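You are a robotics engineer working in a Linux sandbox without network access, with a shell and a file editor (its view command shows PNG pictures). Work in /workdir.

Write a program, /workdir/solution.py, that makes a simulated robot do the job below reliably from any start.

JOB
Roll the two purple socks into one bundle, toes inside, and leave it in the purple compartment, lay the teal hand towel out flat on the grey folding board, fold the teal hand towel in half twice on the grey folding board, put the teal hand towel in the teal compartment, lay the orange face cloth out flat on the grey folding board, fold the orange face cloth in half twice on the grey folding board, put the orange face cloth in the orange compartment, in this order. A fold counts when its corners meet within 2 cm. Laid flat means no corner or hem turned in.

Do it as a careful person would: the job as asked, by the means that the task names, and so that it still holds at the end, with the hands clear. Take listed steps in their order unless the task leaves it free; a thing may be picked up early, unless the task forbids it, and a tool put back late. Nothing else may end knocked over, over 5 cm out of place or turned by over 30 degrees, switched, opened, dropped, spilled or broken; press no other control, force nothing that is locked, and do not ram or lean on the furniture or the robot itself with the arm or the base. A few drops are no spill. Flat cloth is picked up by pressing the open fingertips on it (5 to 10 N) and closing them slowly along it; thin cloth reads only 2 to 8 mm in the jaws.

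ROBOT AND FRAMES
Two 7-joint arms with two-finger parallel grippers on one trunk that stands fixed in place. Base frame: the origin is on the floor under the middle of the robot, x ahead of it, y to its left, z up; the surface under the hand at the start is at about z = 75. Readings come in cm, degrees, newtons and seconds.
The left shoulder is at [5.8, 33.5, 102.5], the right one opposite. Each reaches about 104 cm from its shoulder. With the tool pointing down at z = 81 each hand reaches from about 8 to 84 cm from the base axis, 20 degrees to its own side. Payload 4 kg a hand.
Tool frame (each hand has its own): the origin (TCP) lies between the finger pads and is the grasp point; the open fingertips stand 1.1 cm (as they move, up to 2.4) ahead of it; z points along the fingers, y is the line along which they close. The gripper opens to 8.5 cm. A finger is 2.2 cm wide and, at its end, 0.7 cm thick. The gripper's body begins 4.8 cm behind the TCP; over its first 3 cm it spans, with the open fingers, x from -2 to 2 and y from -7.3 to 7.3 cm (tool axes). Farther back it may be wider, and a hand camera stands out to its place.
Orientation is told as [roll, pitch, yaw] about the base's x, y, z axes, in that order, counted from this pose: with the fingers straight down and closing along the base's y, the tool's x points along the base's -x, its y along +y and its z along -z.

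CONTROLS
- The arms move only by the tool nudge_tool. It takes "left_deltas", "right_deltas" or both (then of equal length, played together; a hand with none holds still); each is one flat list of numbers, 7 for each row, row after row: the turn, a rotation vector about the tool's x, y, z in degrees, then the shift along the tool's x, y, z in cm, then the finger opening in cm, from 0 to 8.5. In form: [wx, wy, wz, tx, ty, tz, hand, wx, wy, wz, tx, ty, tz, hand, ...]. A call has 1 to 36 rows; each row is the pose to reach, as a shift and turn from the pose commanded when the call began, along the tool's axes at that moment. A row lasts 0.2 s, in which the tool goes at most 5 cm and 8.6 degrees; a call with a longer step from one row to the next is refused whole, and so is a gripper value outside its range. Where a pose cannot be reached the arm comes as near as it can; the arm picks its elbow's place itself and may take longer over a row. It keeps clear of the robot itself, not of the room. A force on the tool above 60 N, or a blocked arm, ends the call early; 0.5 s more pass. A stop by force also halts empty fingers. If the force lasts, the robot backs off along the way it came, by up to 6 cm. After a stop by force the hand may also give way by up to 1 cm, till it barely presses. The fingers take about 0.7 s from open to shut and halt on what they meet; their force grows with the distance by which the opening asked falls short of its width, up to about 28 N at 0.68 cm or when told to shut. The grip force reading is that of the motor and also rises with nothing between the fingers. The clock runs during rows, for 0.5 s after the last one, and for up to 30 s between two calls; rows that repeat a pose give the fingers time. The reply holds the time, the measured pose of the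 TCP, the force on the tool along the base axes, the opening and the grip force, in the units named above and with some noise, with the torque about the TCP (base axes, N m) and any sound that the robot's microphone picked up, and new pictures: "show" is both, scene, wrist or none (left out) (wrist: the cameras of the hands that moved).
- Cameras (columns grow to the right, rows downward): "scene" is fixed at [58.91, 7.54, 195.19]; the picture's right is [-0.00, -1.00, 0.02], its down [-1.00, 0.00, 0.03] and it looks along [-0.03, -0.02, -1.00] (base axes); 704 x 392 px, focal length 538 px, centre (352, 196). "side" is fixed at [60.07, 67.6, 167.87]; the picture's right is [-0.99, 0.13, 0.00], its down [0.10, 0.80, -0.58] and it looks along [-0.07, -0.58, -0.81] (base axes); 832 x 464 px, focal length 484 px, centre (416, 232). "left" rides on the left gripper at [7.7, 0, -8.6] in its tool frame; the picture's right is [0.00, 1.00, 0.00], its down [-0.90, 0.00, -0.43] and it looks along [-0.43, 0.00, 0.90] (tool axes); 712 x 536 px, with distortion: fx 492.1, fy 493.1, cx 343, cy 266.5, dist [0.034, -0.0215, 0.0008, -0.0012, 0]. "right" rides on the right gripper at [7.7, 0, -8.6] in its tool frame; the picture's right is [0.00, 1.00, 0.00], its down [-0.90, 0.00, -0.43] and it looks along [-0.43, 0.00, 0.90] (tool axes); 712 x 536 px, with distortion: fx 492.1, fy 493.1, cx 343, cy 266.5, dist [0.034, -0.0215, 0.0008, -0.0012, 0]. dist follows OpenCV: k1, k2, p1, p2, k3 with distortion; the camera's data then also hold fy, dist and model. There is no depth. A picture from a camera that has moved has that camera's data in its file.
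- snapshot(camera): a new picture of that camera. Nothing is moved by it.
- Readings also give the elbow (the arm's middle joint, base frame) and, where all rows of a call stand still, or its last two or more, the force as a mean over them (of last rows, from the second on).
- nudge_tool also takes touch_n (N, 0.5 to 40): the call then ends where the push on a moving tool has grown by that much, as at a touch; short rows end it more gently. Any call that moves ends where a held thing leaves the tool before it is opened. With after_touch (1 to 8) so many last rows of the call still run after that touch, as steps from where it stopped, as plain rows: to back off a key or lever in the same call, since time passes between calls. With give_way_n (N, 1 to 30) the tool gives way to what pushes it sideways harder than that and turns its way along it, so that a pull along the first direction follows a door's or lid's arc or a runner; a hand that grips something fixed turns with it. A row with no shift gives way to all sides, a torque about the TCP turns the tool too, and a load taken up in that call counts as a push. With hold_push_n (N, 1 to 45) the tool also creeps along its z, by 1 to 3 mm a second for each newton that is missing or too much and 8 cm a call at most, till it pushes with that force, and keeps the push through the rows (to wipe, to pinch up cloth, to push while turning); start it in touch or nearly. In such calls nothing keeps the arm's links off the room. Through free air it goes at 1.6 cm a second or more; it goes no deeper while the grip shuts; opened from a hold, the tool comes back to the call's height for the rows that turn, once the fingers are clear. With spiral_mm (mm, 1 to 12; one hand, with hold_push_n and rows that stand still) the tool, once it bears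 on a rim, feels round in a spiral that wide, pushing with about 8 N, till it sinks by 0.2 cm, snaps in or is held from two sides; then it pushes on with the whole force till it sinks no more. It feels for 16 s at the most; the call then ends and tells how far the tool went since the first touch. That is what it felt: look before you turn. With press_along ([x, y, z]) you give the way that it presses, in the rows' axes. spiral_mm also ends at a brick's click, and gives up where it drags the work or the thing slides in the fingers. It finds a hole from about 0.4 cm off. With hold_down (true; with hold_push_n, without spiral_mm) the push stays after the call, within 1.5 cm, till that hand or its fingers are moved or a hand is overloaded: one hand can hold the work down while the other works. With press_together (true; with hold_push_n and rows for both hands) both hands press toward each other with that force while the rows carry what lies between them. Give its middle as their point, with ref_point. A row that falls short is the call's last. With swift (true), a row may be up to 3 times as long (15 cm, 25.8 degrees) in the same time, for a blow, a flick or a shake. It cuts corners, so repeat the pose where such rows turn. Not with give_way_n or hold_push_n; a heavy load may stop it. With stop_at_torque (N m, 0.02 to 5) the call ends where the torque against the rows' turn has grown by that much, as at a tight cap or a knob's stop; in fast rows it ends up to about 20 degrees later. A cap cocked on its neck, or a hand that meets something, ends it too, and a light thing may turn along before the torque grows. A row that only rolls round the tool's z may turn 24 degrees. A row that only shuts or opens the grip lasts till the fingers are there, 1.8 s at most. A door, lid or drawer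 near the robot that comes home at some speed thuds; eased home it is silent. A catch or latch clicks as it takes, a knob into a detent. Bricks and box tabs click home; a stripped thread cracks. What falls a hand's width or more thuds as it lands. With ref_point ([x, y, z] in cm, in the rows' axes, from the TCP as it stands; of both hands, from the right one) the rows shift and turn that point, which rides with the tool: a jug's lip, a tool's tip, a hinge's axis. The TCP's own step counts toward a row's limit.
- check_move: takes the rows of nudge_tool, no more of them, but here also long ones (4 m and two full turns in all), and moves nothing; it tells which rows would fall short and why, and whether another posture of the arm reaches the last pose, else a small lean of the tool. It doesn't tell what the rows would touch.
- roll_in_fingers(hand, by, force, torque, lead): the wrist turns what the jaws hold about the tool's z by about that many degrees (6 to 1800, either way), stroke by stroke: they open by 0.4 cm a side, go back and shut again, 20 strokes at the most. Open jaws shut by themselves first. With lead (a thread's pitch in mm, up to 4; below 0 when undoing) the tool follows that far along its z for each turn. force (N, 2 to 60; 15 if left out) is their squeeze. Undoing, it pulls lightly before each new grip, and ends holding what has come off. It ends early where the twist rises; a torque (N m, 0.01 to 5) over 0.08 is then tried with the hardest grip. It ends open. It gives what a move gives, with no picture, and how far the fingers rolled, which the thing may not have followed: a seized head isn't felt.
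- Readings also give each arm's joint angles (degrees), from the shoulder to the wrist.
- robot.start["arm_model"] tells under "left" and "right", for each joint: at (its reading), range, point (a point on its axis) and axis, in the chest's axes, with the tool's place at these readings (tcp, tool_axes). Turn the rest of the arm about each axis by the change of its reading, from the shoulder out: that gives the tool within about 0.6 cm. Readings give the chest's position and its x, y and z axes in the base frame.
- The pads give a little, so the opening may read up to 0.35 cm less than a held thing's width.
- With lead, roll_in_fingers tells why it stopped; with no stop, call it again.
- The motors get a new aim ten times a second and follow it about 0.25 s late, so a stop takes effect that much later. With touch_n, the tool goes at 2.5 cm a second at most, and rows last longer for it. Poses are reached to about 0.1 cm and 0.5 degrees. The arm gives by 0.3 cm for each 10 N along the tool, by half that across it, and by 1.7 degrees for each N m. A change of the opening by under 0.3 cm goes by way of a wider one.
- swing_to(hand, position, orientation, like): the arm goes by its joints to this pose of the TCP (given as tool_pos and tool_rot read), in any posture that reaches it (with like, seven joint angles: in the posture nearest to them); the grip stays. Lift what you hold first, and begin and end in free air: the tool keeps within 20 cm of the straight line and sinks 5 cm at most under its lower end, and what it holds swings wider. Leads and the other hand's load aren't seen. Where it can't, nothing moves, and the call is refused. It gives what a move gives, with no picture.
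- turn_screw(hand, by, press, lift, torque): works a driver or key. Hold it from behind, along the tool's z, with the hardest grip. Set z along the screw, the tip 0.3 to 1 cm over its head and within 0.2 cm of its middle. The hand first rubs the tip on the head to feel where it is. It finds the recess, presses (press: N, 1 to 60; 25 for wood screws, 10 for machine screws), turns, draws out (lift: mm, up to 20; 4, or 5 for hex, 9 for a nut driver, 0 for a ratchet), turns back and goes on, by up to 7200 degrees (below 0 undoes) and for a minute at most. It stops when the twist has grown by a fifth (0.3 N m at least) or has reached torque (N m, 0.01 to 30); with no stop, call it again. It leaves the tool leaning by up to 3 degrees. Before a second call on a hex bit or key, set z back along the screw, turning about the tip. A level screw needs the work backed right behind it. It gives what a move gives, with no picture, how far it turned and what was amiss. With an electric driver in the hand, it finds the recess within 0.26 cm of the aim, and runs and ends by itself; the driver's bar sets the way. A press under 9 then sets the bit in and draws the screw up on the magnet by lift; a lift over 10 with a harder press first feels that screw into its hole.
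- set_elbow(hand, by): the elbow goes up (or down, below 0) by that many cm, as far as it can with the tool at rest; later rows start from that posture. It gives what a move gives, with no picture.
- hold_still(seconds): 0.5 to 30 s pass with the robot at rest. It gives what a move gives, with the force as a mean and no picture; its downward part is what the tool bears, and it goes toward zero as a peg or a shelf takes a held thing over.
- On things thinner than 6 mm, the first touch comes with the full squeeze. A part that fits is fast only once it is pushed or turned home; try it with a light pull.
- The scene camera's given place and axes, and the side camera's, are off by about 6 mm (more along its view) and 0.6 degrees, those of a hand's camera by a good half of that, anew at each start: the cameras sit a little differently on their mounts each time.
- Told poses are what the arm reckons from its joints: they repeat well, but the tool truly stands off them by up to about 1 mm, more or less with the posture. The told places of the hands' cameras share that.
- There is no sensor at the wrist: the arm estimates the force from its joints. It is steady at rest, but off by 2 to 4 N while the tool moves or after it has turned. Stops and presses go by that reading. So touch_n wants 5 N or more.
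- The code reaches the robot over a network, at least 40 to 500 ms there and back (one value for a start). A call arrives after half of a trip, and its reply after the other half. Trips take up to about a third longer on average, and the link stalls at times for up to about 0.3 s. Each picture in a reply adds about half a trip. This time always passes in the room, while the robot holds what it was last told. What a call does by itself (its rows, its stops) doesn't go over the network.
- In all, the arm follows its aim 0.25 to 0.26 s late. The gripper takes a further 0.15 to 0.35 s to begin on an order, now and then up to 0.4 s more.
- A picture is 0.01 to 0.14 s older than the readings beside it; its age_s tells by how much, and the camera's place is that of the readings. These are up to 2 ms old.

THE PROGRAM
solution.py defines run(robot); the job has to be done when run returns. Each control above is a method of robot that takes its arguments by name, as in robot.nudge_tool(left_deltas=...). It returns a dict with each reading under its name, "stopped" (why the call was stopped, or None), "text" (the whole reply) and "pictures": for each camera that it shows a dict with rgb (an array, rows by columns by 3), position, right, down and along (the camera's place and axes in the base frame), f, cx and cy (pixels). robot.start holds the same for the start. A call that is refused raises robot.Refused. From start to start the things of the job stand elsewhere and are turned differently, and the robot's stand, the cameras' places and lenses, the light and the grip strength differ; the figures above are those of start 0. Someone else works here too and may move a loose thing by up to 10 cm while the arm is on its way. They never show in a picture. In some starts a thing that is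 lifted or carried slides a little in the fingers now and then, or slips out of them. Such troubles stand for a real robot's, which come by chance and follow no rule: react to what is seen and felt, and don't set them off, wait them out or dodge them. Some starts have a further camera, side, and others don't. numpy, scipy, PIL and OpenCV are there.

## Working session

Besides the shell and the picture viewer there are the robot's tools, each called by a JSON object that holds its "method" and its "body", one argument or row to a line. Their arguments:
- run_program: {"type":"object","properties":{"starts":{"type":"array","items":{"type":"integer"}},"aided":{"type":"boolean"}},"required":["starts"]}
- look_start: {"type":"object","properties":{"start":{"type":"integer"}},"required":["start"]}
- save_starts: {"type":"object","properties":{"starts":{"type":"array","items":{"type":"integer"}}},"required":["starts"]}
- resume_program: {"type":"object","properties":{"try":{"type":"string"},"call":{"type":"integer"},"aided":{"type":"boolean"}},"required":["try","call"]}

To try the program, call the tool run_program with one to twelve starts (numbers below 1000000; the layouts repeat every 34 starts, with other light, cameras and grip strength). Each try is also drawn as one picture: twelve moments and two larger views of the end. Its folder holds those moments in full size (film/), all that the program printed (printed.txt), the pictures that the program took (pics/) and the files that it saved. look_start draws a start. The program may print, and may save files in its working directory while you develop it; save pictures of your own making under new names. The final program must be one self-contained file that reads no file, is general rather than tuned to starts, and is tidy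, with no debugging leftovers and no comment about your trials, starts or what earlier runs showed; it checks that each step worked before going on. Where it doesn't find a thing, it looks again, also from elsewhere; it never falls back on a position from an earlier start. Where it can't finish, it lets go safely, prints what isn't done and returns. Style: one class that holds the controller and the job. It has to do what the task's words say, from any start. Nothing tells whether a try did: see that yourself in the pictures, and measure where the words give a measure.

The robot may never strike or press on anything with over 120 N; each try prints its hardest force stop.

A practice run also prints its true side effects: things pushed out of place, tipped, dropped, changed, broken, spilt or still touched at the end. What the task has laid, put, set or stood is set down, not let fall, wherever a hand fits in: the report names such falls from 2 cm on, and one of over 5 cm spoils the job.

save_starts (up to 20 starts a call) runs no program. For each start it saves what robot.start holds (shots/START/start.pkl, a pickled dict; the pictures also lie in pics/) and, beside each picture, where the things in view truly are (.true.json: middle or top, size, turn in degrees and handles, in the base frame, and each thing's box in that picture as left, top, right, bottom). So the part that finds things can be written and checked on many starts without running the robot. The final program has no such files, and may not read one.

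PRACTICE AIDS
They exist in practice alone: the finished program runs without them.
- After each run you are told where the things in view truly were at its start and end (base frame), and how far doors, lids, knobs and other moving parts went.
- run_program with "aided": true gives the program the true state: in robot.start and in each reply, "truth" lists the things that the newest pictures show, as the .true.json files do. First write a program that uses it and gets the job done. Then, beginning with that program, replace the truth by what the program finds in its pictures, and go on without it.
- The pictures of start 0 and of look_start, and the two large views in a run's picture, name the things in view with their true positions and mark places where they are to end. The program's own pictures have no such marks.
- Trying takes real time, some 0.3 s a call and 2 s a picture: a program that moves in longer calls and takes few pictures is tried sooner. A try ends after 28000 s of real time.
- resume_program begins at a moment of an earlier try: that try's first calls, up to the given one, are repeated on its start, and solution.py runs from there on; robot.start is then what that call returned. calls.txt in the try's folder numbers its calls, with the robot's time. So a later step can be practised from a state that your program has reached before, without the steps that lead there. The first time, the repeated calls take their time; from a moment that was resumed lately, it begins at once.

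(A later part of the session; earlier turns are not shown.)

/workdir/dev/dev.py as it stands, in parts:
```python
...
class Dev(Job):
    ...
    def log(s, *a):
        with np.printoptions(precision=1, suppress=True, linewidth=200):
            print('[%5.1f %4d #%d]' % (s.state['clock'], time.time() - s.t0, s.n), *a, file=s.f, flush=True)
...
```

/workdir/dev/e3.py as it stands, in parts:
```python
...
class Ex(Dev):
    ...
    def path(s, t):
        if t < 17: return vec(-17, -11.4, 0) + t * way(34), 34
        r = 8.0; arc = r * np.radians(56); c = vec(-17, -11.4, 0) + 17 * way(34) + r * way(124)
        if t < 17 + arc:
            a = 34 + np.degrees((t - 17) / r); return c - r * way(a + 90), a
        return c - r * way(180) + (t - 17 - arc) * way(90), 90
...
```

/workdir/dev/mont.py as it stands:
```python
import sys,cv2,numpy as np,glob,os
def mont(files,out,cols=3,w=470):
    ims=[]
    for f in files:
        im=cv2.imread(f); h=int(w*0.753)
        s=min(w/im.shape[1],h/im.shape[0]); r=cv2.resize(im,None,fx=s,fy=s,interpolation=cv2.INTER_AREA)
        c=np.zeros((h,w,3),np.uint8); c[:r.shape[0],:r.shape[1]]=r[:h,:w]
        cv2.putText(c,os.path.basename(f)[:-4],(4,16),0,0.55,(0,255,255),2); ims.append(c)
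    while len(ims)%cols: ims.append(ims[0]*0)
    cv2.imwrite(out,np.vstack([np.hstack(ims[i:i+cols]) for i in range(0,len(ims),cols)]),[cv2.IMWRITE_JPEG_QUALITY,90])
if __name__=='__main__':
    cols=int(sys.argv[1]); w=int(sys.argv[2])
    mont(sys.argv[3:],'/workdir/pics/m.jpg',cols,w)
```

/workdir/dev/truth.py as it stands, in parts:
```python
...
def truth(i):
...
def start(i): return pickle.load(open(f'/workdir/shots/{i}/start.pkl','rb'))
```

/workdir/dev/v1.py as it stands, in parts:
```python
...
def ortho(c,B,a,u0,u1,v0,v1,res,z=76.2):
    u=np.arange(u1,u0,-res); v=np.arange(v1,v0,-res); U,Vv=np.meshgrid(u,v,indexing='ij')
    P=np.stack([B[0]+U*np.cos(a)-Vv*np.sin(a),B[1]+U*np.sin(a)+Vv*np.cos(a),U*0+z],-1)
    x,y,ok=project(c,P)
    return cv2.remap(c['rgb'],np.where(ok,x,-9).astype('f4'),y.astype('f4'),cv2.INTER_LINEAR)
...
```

View /workdir/pics/m.jpg

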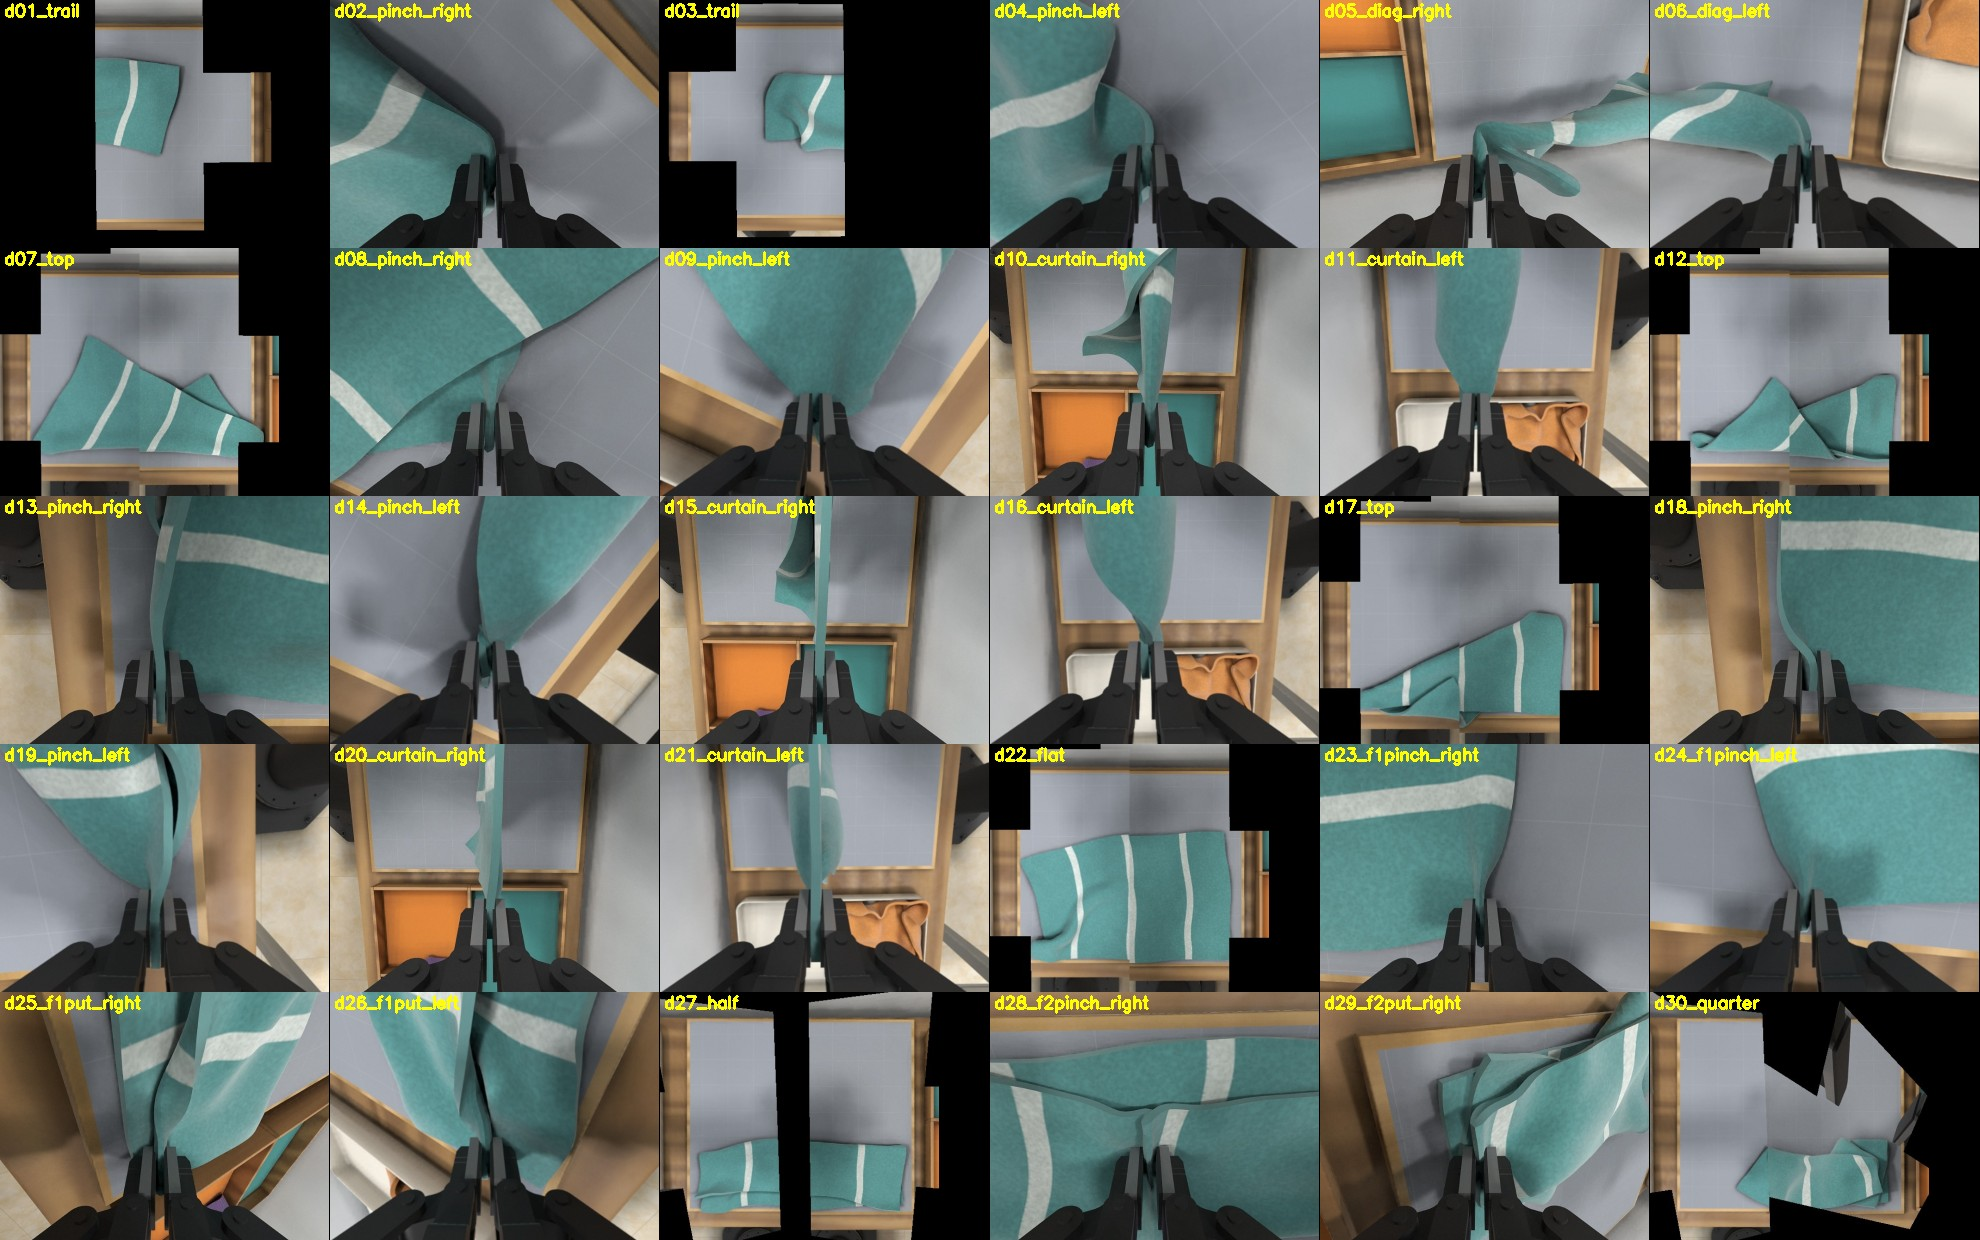

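```bash
cd /workdir && grep -v ' \. ' runs/006_start0/log.txt | grep -v TRUE | cut -c1-200; grep TRUE runs/006_start0/log.txt | tail -2; python3 dev/mont.py 6 330 runs/006_start0/d*.jpg runs/006_start16/d*look*.jpg
```

```text
[ 24.6  121 #5] flip 0 [-16.3 -10.5   0. ] 34 left 22.090008202710944
[ 37.3  210 #8] lean 20
[ 40.5  226 #10] flip 1 [-12.6  -8.1   0. ] 34.01913747500051 left 23.25566452051709
[ 54.1  303 #14] lean 20
[ 57.4  321 #16] flip 2 [-11.2  -7.2   0. ] 37.48416409812139 left 22.535211249983863
[ 60.6  341 #18]    ! stopped in row 4 (left hand): the held thing left the tool; the commanded pose is now the measured one
[ 72.2  434 #21] lean 25
[ 75.5  449 #23] flip 3 [-11.5  -8.    0. ] 42.26120606510497 left 23.96495234606994
[ 84.0  511 #27] lean 30
[ 87.5  530 #29] flip 4 [-10.9  -9.1   0. ] 53.663938808540216 left 21.31769528315002
[101.4  632 #33] lean 30
[104.7  652 #35] flip 5 [ -9.7 -10.9   0. ] 78.66393880854022 left 18.688263413139833
[119.1  766 #39] lean 30
[122.5  800 #41] flip 6 [ -9.6 -10.1   0. ] 97.4998166349509 left 14.342514889419473
[130.7  872 #44] lean 30
[134.3  890 #46] flip 7 [-12.2  -3.    0. ] 72.4998166349509 left 10.4750148985446
[134.3  891 #47]    ! taken
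[134.3  891 #47] TRUE purple sock [[-11.2, 2.4, 3.2], [-4.9, 5.0, 3.5], [-4.2, 2.5, 0.2], [-12.1, 4.8, 0.2]] open 0.26 top 6.9
[134.3  891 #47] TRUE purple sock [[-13.7, -1.0, 1.8], [-6.8, 3.7, 1.9], [-5.0, 2.6, 0.8], [-12.3, 4.8, 1.1]] open 0.24 top 5.2
```

View /workdir/pics/m.jpg

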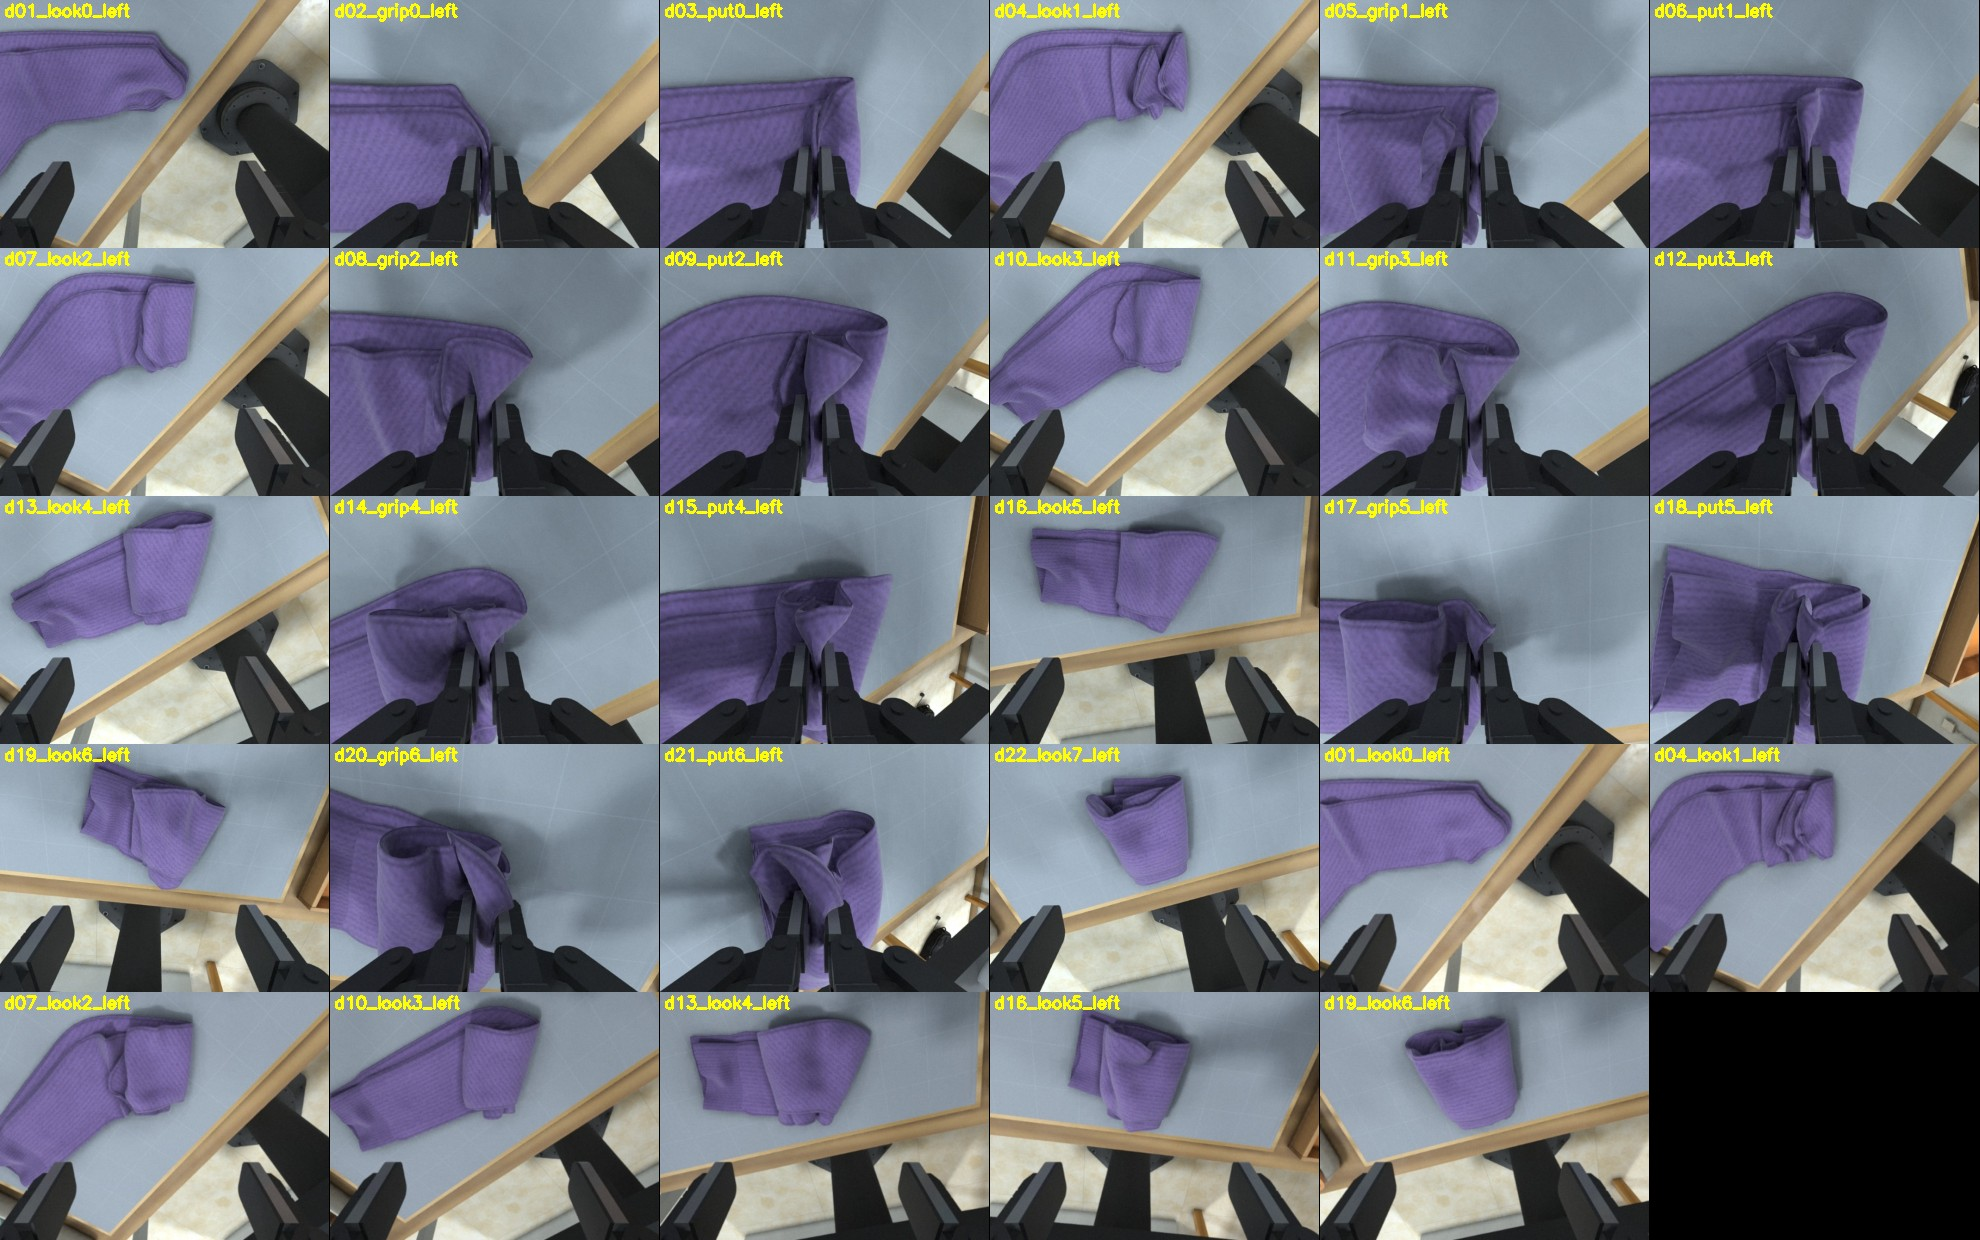

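```bash
cd /workdir && grep -v ' \. ' runs/006_start29/log.txt | cut -c1-170 | grep -v corners; grep ' \. ' runs/006_start30/log.txt | cut -c1-200 | sed "s/'//g" | tail -4; python3 dev/mont.py 7 280 runs/006_start29/d*.jpg
```

```text
[ 33.0  137 #7] TRUE teal hand towel [[-1.6, 22.3, -0.8], [-0.2, 19.9, 10.3], [-3.1, -3.7, 0.4], [3.6, -6.1, 0.7]] open 0.41 top 14.4
[ 33.0  137 #7] end [ 9.7 -6.9  0. ] 95.51047138783238
[ 47.4  206 #10] TRUE teal hand towel [[-1.5, 22.4, -0.7], [-0.2, 20.0, 10.3], [-3.0, -3.8, 0.5], [5.9, -7.8, 1.0]] open 0.41 top 14.4
[ 56.3  242 #12] TRUE teal hand towel [[1.2, -1.1, 0.3], [-2.8, 4.7, 0.8], [-1.1, -27.3, 2.9], [2.3, -25.8, 10.1]] open 0.33 top 16.9
[ 56.3  242 #12] end [10.5  4.9  0. ] 115.21604032450865
[ 65.4  287 #15] TRUE teal hand towel [[2.9, 0.3, 0.3], [-1.2, 5.6, 0.7], [-1.0, -27.3, 2.9], [2.2, -25.8, 10.1]] open 0.34 top 16.9
[ 72.7  326 #17]    ! stopped in row 6 (right hand): the force on the tool changed by as much as was asked; the commanded pose now lies on the row's line, as far along as
[ 72.7  326 #17] span 33.119437542332804
[ 72.7  326 #17] TRUE teal hand towel [[9.3, 15.6, 22.2], [11.0, 17.3, 18.9], [8.2, -16.3, 13.9], [4.7, -13.9, 22.7]] open 0.24 top 28.2
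[ 80.5  362 #19] TRUE teal hand towel [[-6.7, 18.4, 1.1], [-2.0, 21.8, 0.3], [0.8, -17.3, 0.3], [-8.5, -14.6, 1.2]] open 0.64 top 4.3
[ 99.8  437 #24]    ! stopped in row 10 (right hand): the force on the tool changed by as much as was asked; the commanded pose now lies on the row's line, as far along a
[ 99.8  437 #24] span 36.35999697120635
[ 99.8  437 #24] TRUE teal hand towel [[1.8, 19.5, 6.8], [3.2, 20.4, 28.6], [3.7, -19.8, 27.1], [1.1, -19.6, 8.2]] open 0.12 top 30.0
[108.2  466 #26] TRUE teal hand towel [[6.0, 20.0, 0.5], [-18.6, 20.0, 0.8], [-19.8, -19.3, 0.2], [4.8, -19.9, 0.3]] open 1.0 top 1.0
[110.0  470 #27] TRUE teal hand towel [[6.0, 20.0, 0.5], [-18.6, 20.0, 0.8], [-19.8, -19.3, 0.2], [4.8, -19.9, 0.3]] open 1.0 top 1.0
[110.0  470 #27] box [[-17.9, 19.2], [-17.8, -19.3], [4.3, -19.4], [6.4, 19.7]] area 923.7500000000002
[125.4  523 #30] TRUE teal hand towel [[-16.0, 19.8, 0.9], [-17.8, 20.2, 0.7], [-18.6, -19.7, 0.3], [-14.0, -19.8, 1.4]] open 0.51 top 2.6
[131.3  539 #32] TRUE teal hand towel [[-19.0, 20.0, 1.6], [-17.9, 20.2, 0.3], [-18.6, -19.7, 0.3], [-13.6, -18.8, 2.9]] open 0.53 top 3.4
[131.3  539 #32] box [[-17.8, 19.2], [-17.8, -19.4], [-8.1, -20.3], [-6.5, 19.2]] area 433.7700000000001
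[149.0  603 #36] TRUE teal hand towel [[-19.4, -14.3, 3.3], [-7.9, -3.8, 4.4], [-18.6, -19.7, 0.3], [-14.2, -17.8, 0.8]] open 0.26 top 5.1
[154.8  620 #38] TRUE teal hand towel [[-20.7, -15.8, 3.5], [-7.8, -3.5, 3.9], [-18.6, -19.7, 0.3], [-14.3, -17.6, 1.4]] open 0.27 top 5.3
[154.8  620 #38] box [[-17.8, 0.1], [-17.8, -19.2], [-8.2, -19.7], [-7.6, -1.7]] area 197.22000000000003
[ 15.5   77 #4]  . nudge  5 l [-5.9 53.6 26.5] F [1.2 1.1 1.7] o6.68 j 15,68,121,83,-75,117,-175
[ 17.1   79 #5]  . nudge  8 l [-8.9 49.1 18.9] F [0.9 1.8 1.4] o3.96 j 21,77,123,98,-75,117,-175
[ 20.4   82 #6]  . nudge {hold_push_n: 7} 11 l [-8.8 49.1 17.9] F [1.5 0.5 2.2] o0.00 j 21,78,122,99,-76,116,-175
[ 22.0   87 #7]  . nudge {show: wrist} 35 l [-8.9 49.2 18.1] F [1.4 1.1 2.4] o0.00 j 21,78,121,98,-75,117,-175 35 r [ -6.4 -42.5  25.7] F [-0.3  1.  -0.3] o5.92 j -18,24,-8,80,3,75,137
```

View /workdir/pics/m.jpg

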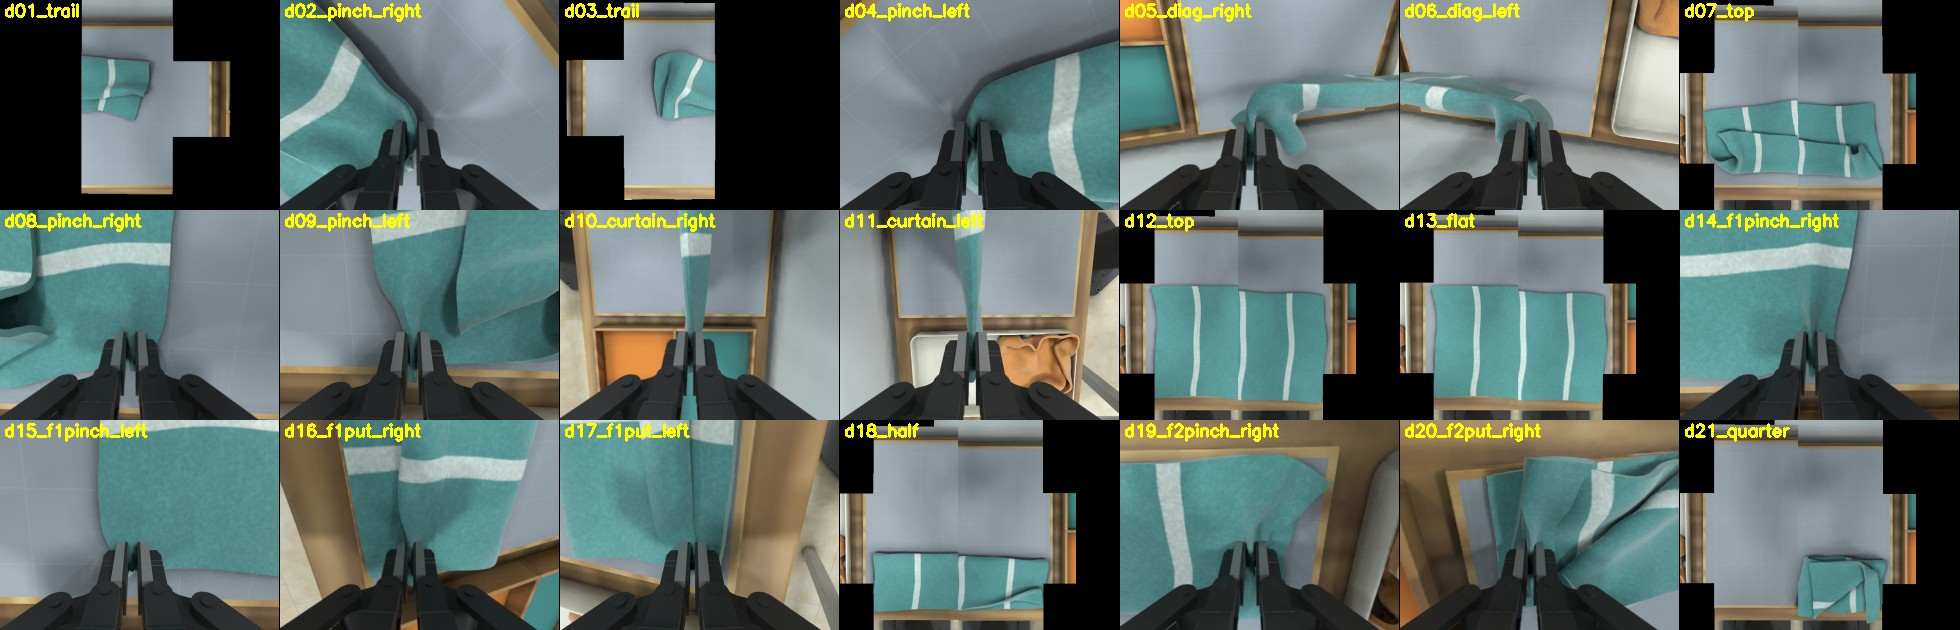

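```bash
cd /workdir && cat dev/truth.py dev/v1.py dev/fake.py | head -120; python3 dev/mont.py 4 500 $(for i in 0 1 2 3 4 6 9 13 14 25 30 33 36 37 38 39; do echo shots/$i/pics/000_scene.png; done)
```

```text
import pickle,json,numpy as np,glob
def truth(i):
    T={}
    for f in glob.glob(f'/workdir/shots/{i}/pics/*.true.json'):
        for t in json.load(open(f))['things']:
            k=t['name']+('T' if 'top' in t else '')
            if k=='purple sock':
                T.setdefault(k,{})[tuple(t['centre'])]=t
            else: T[k]=t
    return T
def start(i): return pickle.load(open(f'/workdir/shots/{i}/start.pkl','rb'))
import sys; sys.path.insert(0,'/workdir/dev')
from truth import *
import cv2
def project(c,P):
    d=P-c['position']; z=d@c['along']; x=(d@c['right'])/z; y=(d@c['down'])/z
    r2=x*x+y*y
    if 'dist' in c:
        k1,k2,p1,p2,k3=c['dist']; q=1+r2*(k1+r2*(k2+r2*k3))
        x,y=x*q+2*p1*x*y+p2*(r2+2*x*x), y*q+p1*(r2+2*y*y)+2*p2*x*y
    return c['cx']+c['f']*x, c['cy']+c.get('fy',c['f'])*y, (z>1)&(r2<2.5)
def ortho(c,B,a,u0,u1,v0,v1,res,z=76.2):
    u=np.arange(u1,u0,-res); v=np.arange(v1,v0,-res); U,Vv=np.meshgrid(u,v,indexing='ij')
    P=np.stack([B[0]+U*np.cos(a)-Vv*np.sin(a),B[1]+U*np.sin(a)+Vv*np.cos(a),U*0+z],-1)
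    x,y,ok=project(c,P)
    return cv2.remap(c['rgb'],np.where(ok,x,-9).astype('f4'),y.astype('f4'),cv2.INTER_LINEAR)
if __name__=='__main__':
    rows=[]
    for i in (0,4,17):
        d=start(i); b=truth(i)['grey folding boardT']; r=[]
        for k in ('scene','left','right'):
            o=ortho(d['pictures'][k],b['top'],np.radians(b['yaw']+90),-25,25,-60,50,0.22)[:,:,::-1].copy()
            for u in (-19,19):
                for v in (-22,22): cv2.drawMarker(o,(int((50-v)/.22),int((25-u)/.22)),(0,0,255),0,8)
            r.append(o)
        rows.append(np.hstack(r))
    cv2.imwrite('/workdir/pics/m.jpg',np.vstack(rows))
    c=start(0)['pictures']['scene']
    o=ortho(c,[68.5,3.8],0,-20,20,-23,23,0.1,76.6)
    h=cv2.cvtColor(o,cv2.COLOR_RGB2HSV); m=((h[...,0]>120)&(h[...,0]<150)&(h[...,1]>60)).astype('u1')
    for cn in cv2.findContours(m,0,1)[0]:
        if cv2.contourArea(cn)>3000: print(cv2.contourArea(cn)/100,[(round(20-p[1]*.1,1),round(23-p[0]*.1,1)) for p in cv2.approxPolyDP(cn,5,True)[:,0].tolist()])
    # colour statistics
    pts={'board':(12,19.0),'board2':(-14,10),'sock':(1,12),'tealC':(7.6,-40),'orC':(-9.6,-33),'purC':(-9.6,-48.8),'wood':(0,-23.7),'orange':(-10,36),'teal':(1,30)}
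    for n,(u,v) in pts.items():
        S=[]
        for i in range(40):
            d=start(i); b=truth(i)['grey folding boardT']
            for k in ('scene','left','right','side'):
                o=ortho(d['pictures'][k],b['top'],np.radians(b['yaw']+90),u-.5,u+.5,v-.5,v+.5,0.2).reshape(-1,3)
                if o.min()>0:
                    h=cv2.cvtColor((np.median(o,0)/255).astype('f4')[None,None],cv2.COLOR_RGB2HSV)[0,0]
                    if h[2]>0.25: S.append(h)
        S=np.array(S); print(n,len(S),[np.round(np.percentile(S[:,j],[5,20,50,80,95]),2).tolist() for j in range(3)])
"""kinematic stand-in for the robot, to catch coding errors before a real try"""
import sys,os; sys.path.insert(0,'/workdir/dev')
from truth import *
import cv2
from scipy.spatial.transform import Rotation as Rot
R0=np.diag([-1.,1,-1])
class Refused(Exception): pass
class Fake:
    Refused=Refused
    def __init__(s,i):
        s.start=start(i); T=truth(i); s.start['truth']=[t for k,v in T.items() for t in (v.values() if k=='purple sock' else [v])]
        s.st={k:v for k,v in s.start.items() if k!='pictures'}; s.b=T['grey folding boardT']; s.polys=[]
    def pic(s,h):
        if h not in('left','right'): return s.start['pictures'][h]
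        R=Rot.from_euler('xyz',s.st[h+'_tool_rot'],degrees=True).as_matrix()@R0; c=dict(s.start['pictures'][h])
        c['position']=np.array(s.st[h+'_tool_pos'])+R@[7.7,0,-8.6]; c['right']=R@[0,1,0]; c['down']=R@[-.9026,0,-.4305]; c['along']=R@[-.4305,0,.9026]
        from v1 import project
        im=np.full((536,712,3),(125,133,143),'u1'); a=np.radians(s.b['yaw']+90); A=np.array([[np.cos(a),np.sin(a)],[-np.sin(a),np.cos(a)]])
        for col,P in s.polys:
            P=np.c_[np.array(P)@A+s.b['top'][:2],np.full(len(P),76.5)]; x,y,_=project({k:v for k,v in c.items() if k!='dist'},P); cv2.fillPoly(im,[np.c_[x,y].astype('i4')],col)
        c['rgb']=im; return c
    def nudge_tool(s,show=None,**a):
        hs=[h for h in('left','right') if h+'_deltas' in a]
        for h in hs:
            D=np.array(a[h+'_deltas']).reshape(-1,7); assert len(D)<=36
            m=3 if a.get('swift') else 1; E=np.vstack([np.zeros(7),D]); Q=Rot.from_rotvec(E[:,:3],degrees=True)
            assert np.linalg.norm(np.diff(E[:,3:6],axis=0),axis=1).max()<=5*m and np.degrees((Q[:-1].inv()*Q[1:]).magnitude()).max()<=8.6*m
            R=Rot.from_euler('xyz',s.st[h+'_tool_rot'],degrees=True).as_matrix()@R0
            s.st[h+'_tool_pos']=(np.array(s.st[h+'_tool_pos'])+R@D[-1,3:6]).tolist(); s.st[h+'_tool_rot']=Rot.from_matrix(R@Q[-1].as_matrix()@R0).as_euler('xyz',degrees=True).tolist(); s.st[h+'_opening']=max(D[-1,6],.4)
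        s.st['clock']+=len(D)*.2+.8
        return dict(s.st,text='',pictures={h:s.pic(h) for h in (hs if show else [])})
    def snapshot(s,camera): return dict(s.st,text='',pictures={camera:s.pic(camera)})
```

View /workdir/pics/m.jpg

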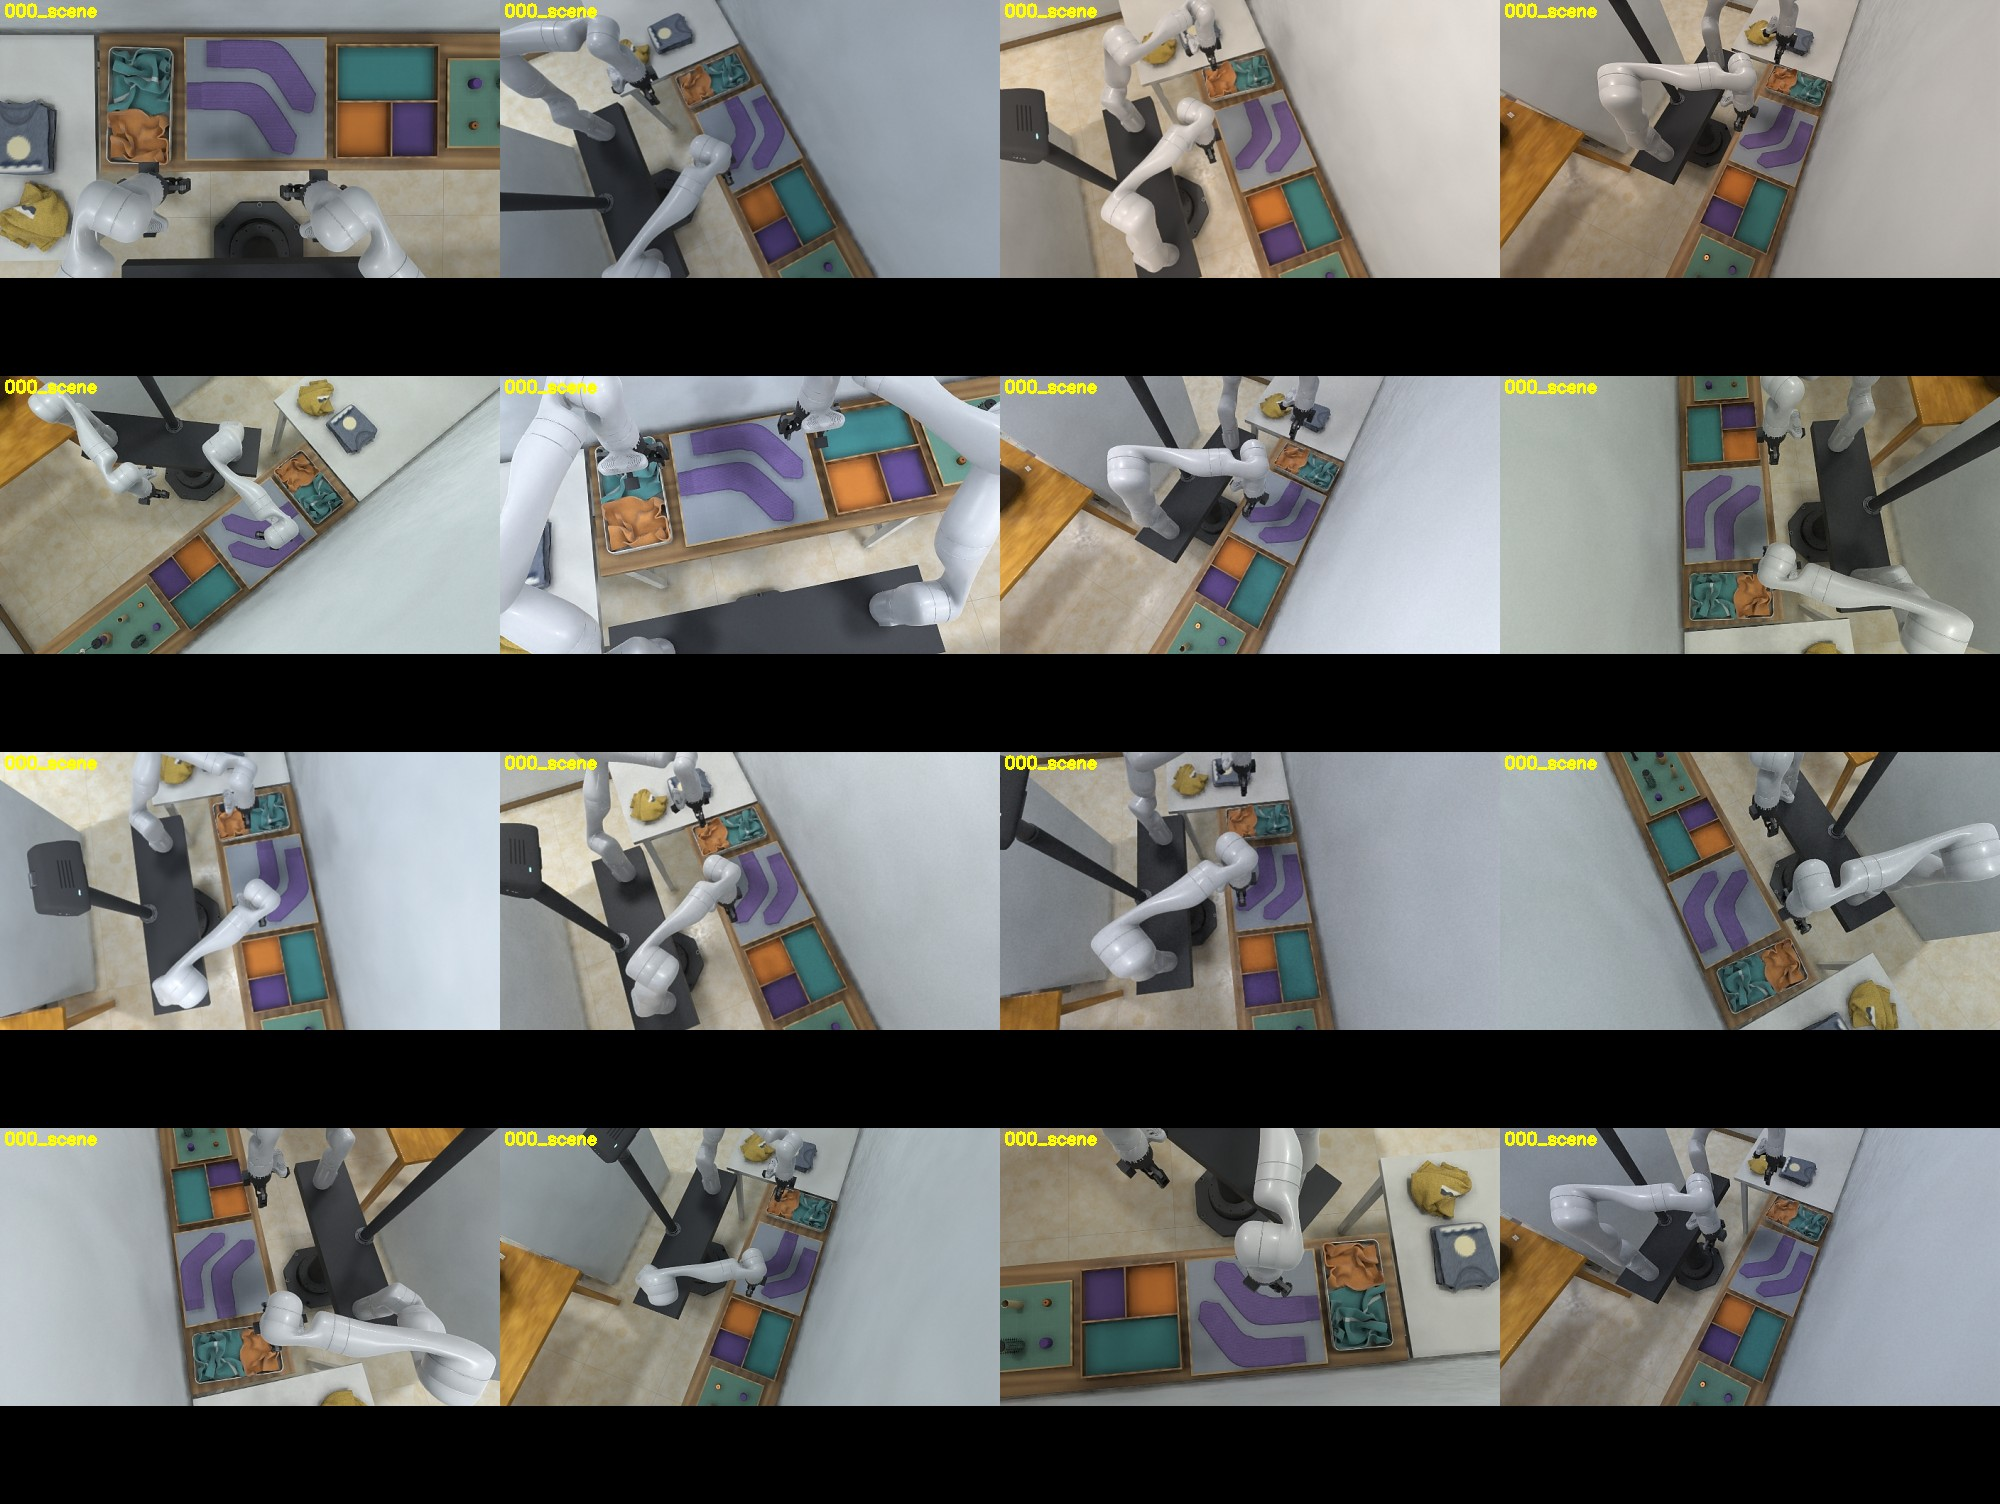

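```bash
cd /workdir && cat > dev/v2.py <<'E'
import sys; sys.path.insert(0,'/workdir/dev')
from v1 import *
pts={'sock':(1,12,76.4),'tealC':(7.6,-40,75.5),'orC':(-9.6,-33,75.5),'purC':(-9.6,-48.8,75.5),'wood':(0,-23.3,75),'wood2':(-21,0,75),'rim':(-18.5,5,76.2),'rim2':(-8,-21.5,76.2),'orange':(-10,36,77),'teal':(1,30,76),'swall':(8,-24.3,78.2)}
S={n:[] for n in pts}; B=[]
for i in range(40):
    d=start(i); b=truth(i)['grey folding boardT']; a=np.radians(b['yaw']+90)
    for k in ('scene','left','right','side'):
        c=d['pictures'][k]
        def col(u,v,z,r=.25):
            o=ortho(c,b['top'],a,u-r,u+r,v-r,v+r,r/2,z).reshape(-1,3)
            return np.log(np.median(o,0)+4.) if o.min()>0 else None
        g=[x for x in (col(u,v,76.2,1) for u,v in ((-12,10),(-14,16),(12,19),(12,-18),(-12,4))) if x is not None and x[1]>4.2]
        if not g: continue
        g=np.median(g,0); B.append([g[0]-g[1],g[2]-g[1],g[1]])
        if k in('scene','side'): continue
        for n,p in pts.items():
            x=col(*p)
            if x is not None and x.max()>4.1: x=x-g; S[n].append([x[0]-x[1],x[2]-x[1],x[1]])
print('board',np.percentile(B,[2,10,50,90,98],axis=0).T.round(2).tolist())
for n in S: print(n,len(S[n]),np.percentile(S[n],[5,20,50,80,95],axis=0).T.round(2).tolist() if S[n] else '')
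c=start(0)['pictures']; print({k:(v if np.ndim(v)<2 else v.shape) for k,v in c['left'].items()})
print([ (t['name'],t.get('size')) for t in truth(0).values() if 'name' in t])
E
python3 dev/v2.py; ls runs/006_start3/pics | head -5; cat runs/006_start3/pics/$(ls runs/006_start3/pics | grep json | grep -v true | head -6 | tail -1)
```

```text
board [[-0.12, -0.1, -0.06, -0.02, 0.02], [-0.0, 0.02, 0.06, 0.1, 0.12], [4.53, 4.71, 4.92, 5.13, 5.22]]
sock 64 [[0.19, 0.2, 0.21, 0.22, 0.22], [0.31, 0.33, 0.34, 0.35, 0.36], [-0.75, -0.68, -0.54, -0.34, -0.26]]
tealC 28 [[-0.58, -0.57, -0.57, 0.03, 0.05], [-0.09, -0.07, -0.06, -0.05, -0.04], [-0.59, -0.46, -0.2, -0.1, 0.01]]
orC 38 [[0.44, 0.49, 0.52, 0.53, 0.55], [-0.81, -0.8, -0.78, -0.77, -0.75], [-0.22, -0.15, -0.09, -0.03, 0.11]]
purC 0 
wood 40 [[0.26, 0.27, 0.28, 0.29, 0.3], [-0.42, -0.39, -0.38, -0.37, -0.34], [-0.86, -0.74, -0.59, -0.5, -0.43]]
wood2 41 [[0.23, 0.24, 0.26, 0.27, 0.28], [-0.4, -0.38, -0.35, -0.33, -0.31], [-0.5, -0.33, -0.25, -0.16, -0.02]]
rim 50 [[-0.01, 0.0, 0.15, 0.21, 0.23], [-0.39, -0.36, -0.23, -0.01, 0.0], [-0.24, -0.14, -0.04, 0.04, 0.11]]
rim2 40 [[0.01, 0.02, 0.15, 0.21, 0.21], [-0.38, -0.37, -0.2, -0.02, -0.0], [-0.06, 0.02, 0.05, 0.15, 0.3]]
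orange 38 [[0.36, 0.39, 0.41, 0.43, 0.48], [-0.61, -0.58, -0.55, -0.48, -0.42], [-0.55, -0.22, -0.06, 0.04, 0.15]]
teal 39 [[-0.45, -0.44, -0.42, -0.35, -0.3], [-0.07, -0.06, -0.05, -0.05, -0.05], [-0.27, -0.16, -0.08, 0.03, 0.16]]
swall 39 [[0.24, 0.3, 0.32, 0.33, 0.34], [-0.46, -0.45, -0.44, -0.4, -0.36], [-0.87, -0.59, -0.42, -0.22, -0.11]]
{'position': array([ 39.69,  26.73, 116.51]), 'right': array([-3.e-04,  1.e+00,  4.e-04]), 'down': array([9.024e-01, 1.000e-04, 4.309e-01]), 'along': array([ 4.309e-01,  6.000e-04, -9.024e-01]), 'f': 492.1, 'cx': 343.0, 'cy': 266.5, 'fy': 493.1, 'dist': array([ 0.034 , -0.0215,  0.0008, -0.0012,  0.    ]), 'model': 'radial', 'age_s': 0.034, 'rgb': (536, 712, 3)}
[('purple compartment', [13.9, 16.6]), ('teal hand towel', None), ('grey folding board', [44.0, 38.0]), ('teal compartment', [30.8, 16.6]), ('orange face cloth', None), ('orange compartment', [16.3, 16.6]), ('cream wash tray', [19.0, 35.0, 3.5]), ('grey folding board', [44.0, 38.0, 1.2])]
000_left.json
000_left.png
000_right.json
000_right.png
000_scene.json
{"position": [59.71, -9.14, 108.22], "right": [1.0, 0.006, 0.0006], "down": [0.0059, -0.9999, 0.0104], "along": [0.0007, -0.0104, -1.0], "f": 492.1, "cx": 343.0, "cy": 266.5, "fy": 493.1, "dist": [0.034, -0.0215, 0.0008, -0.0012, 0], "model": "radial", "age_s": 0.028}
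```

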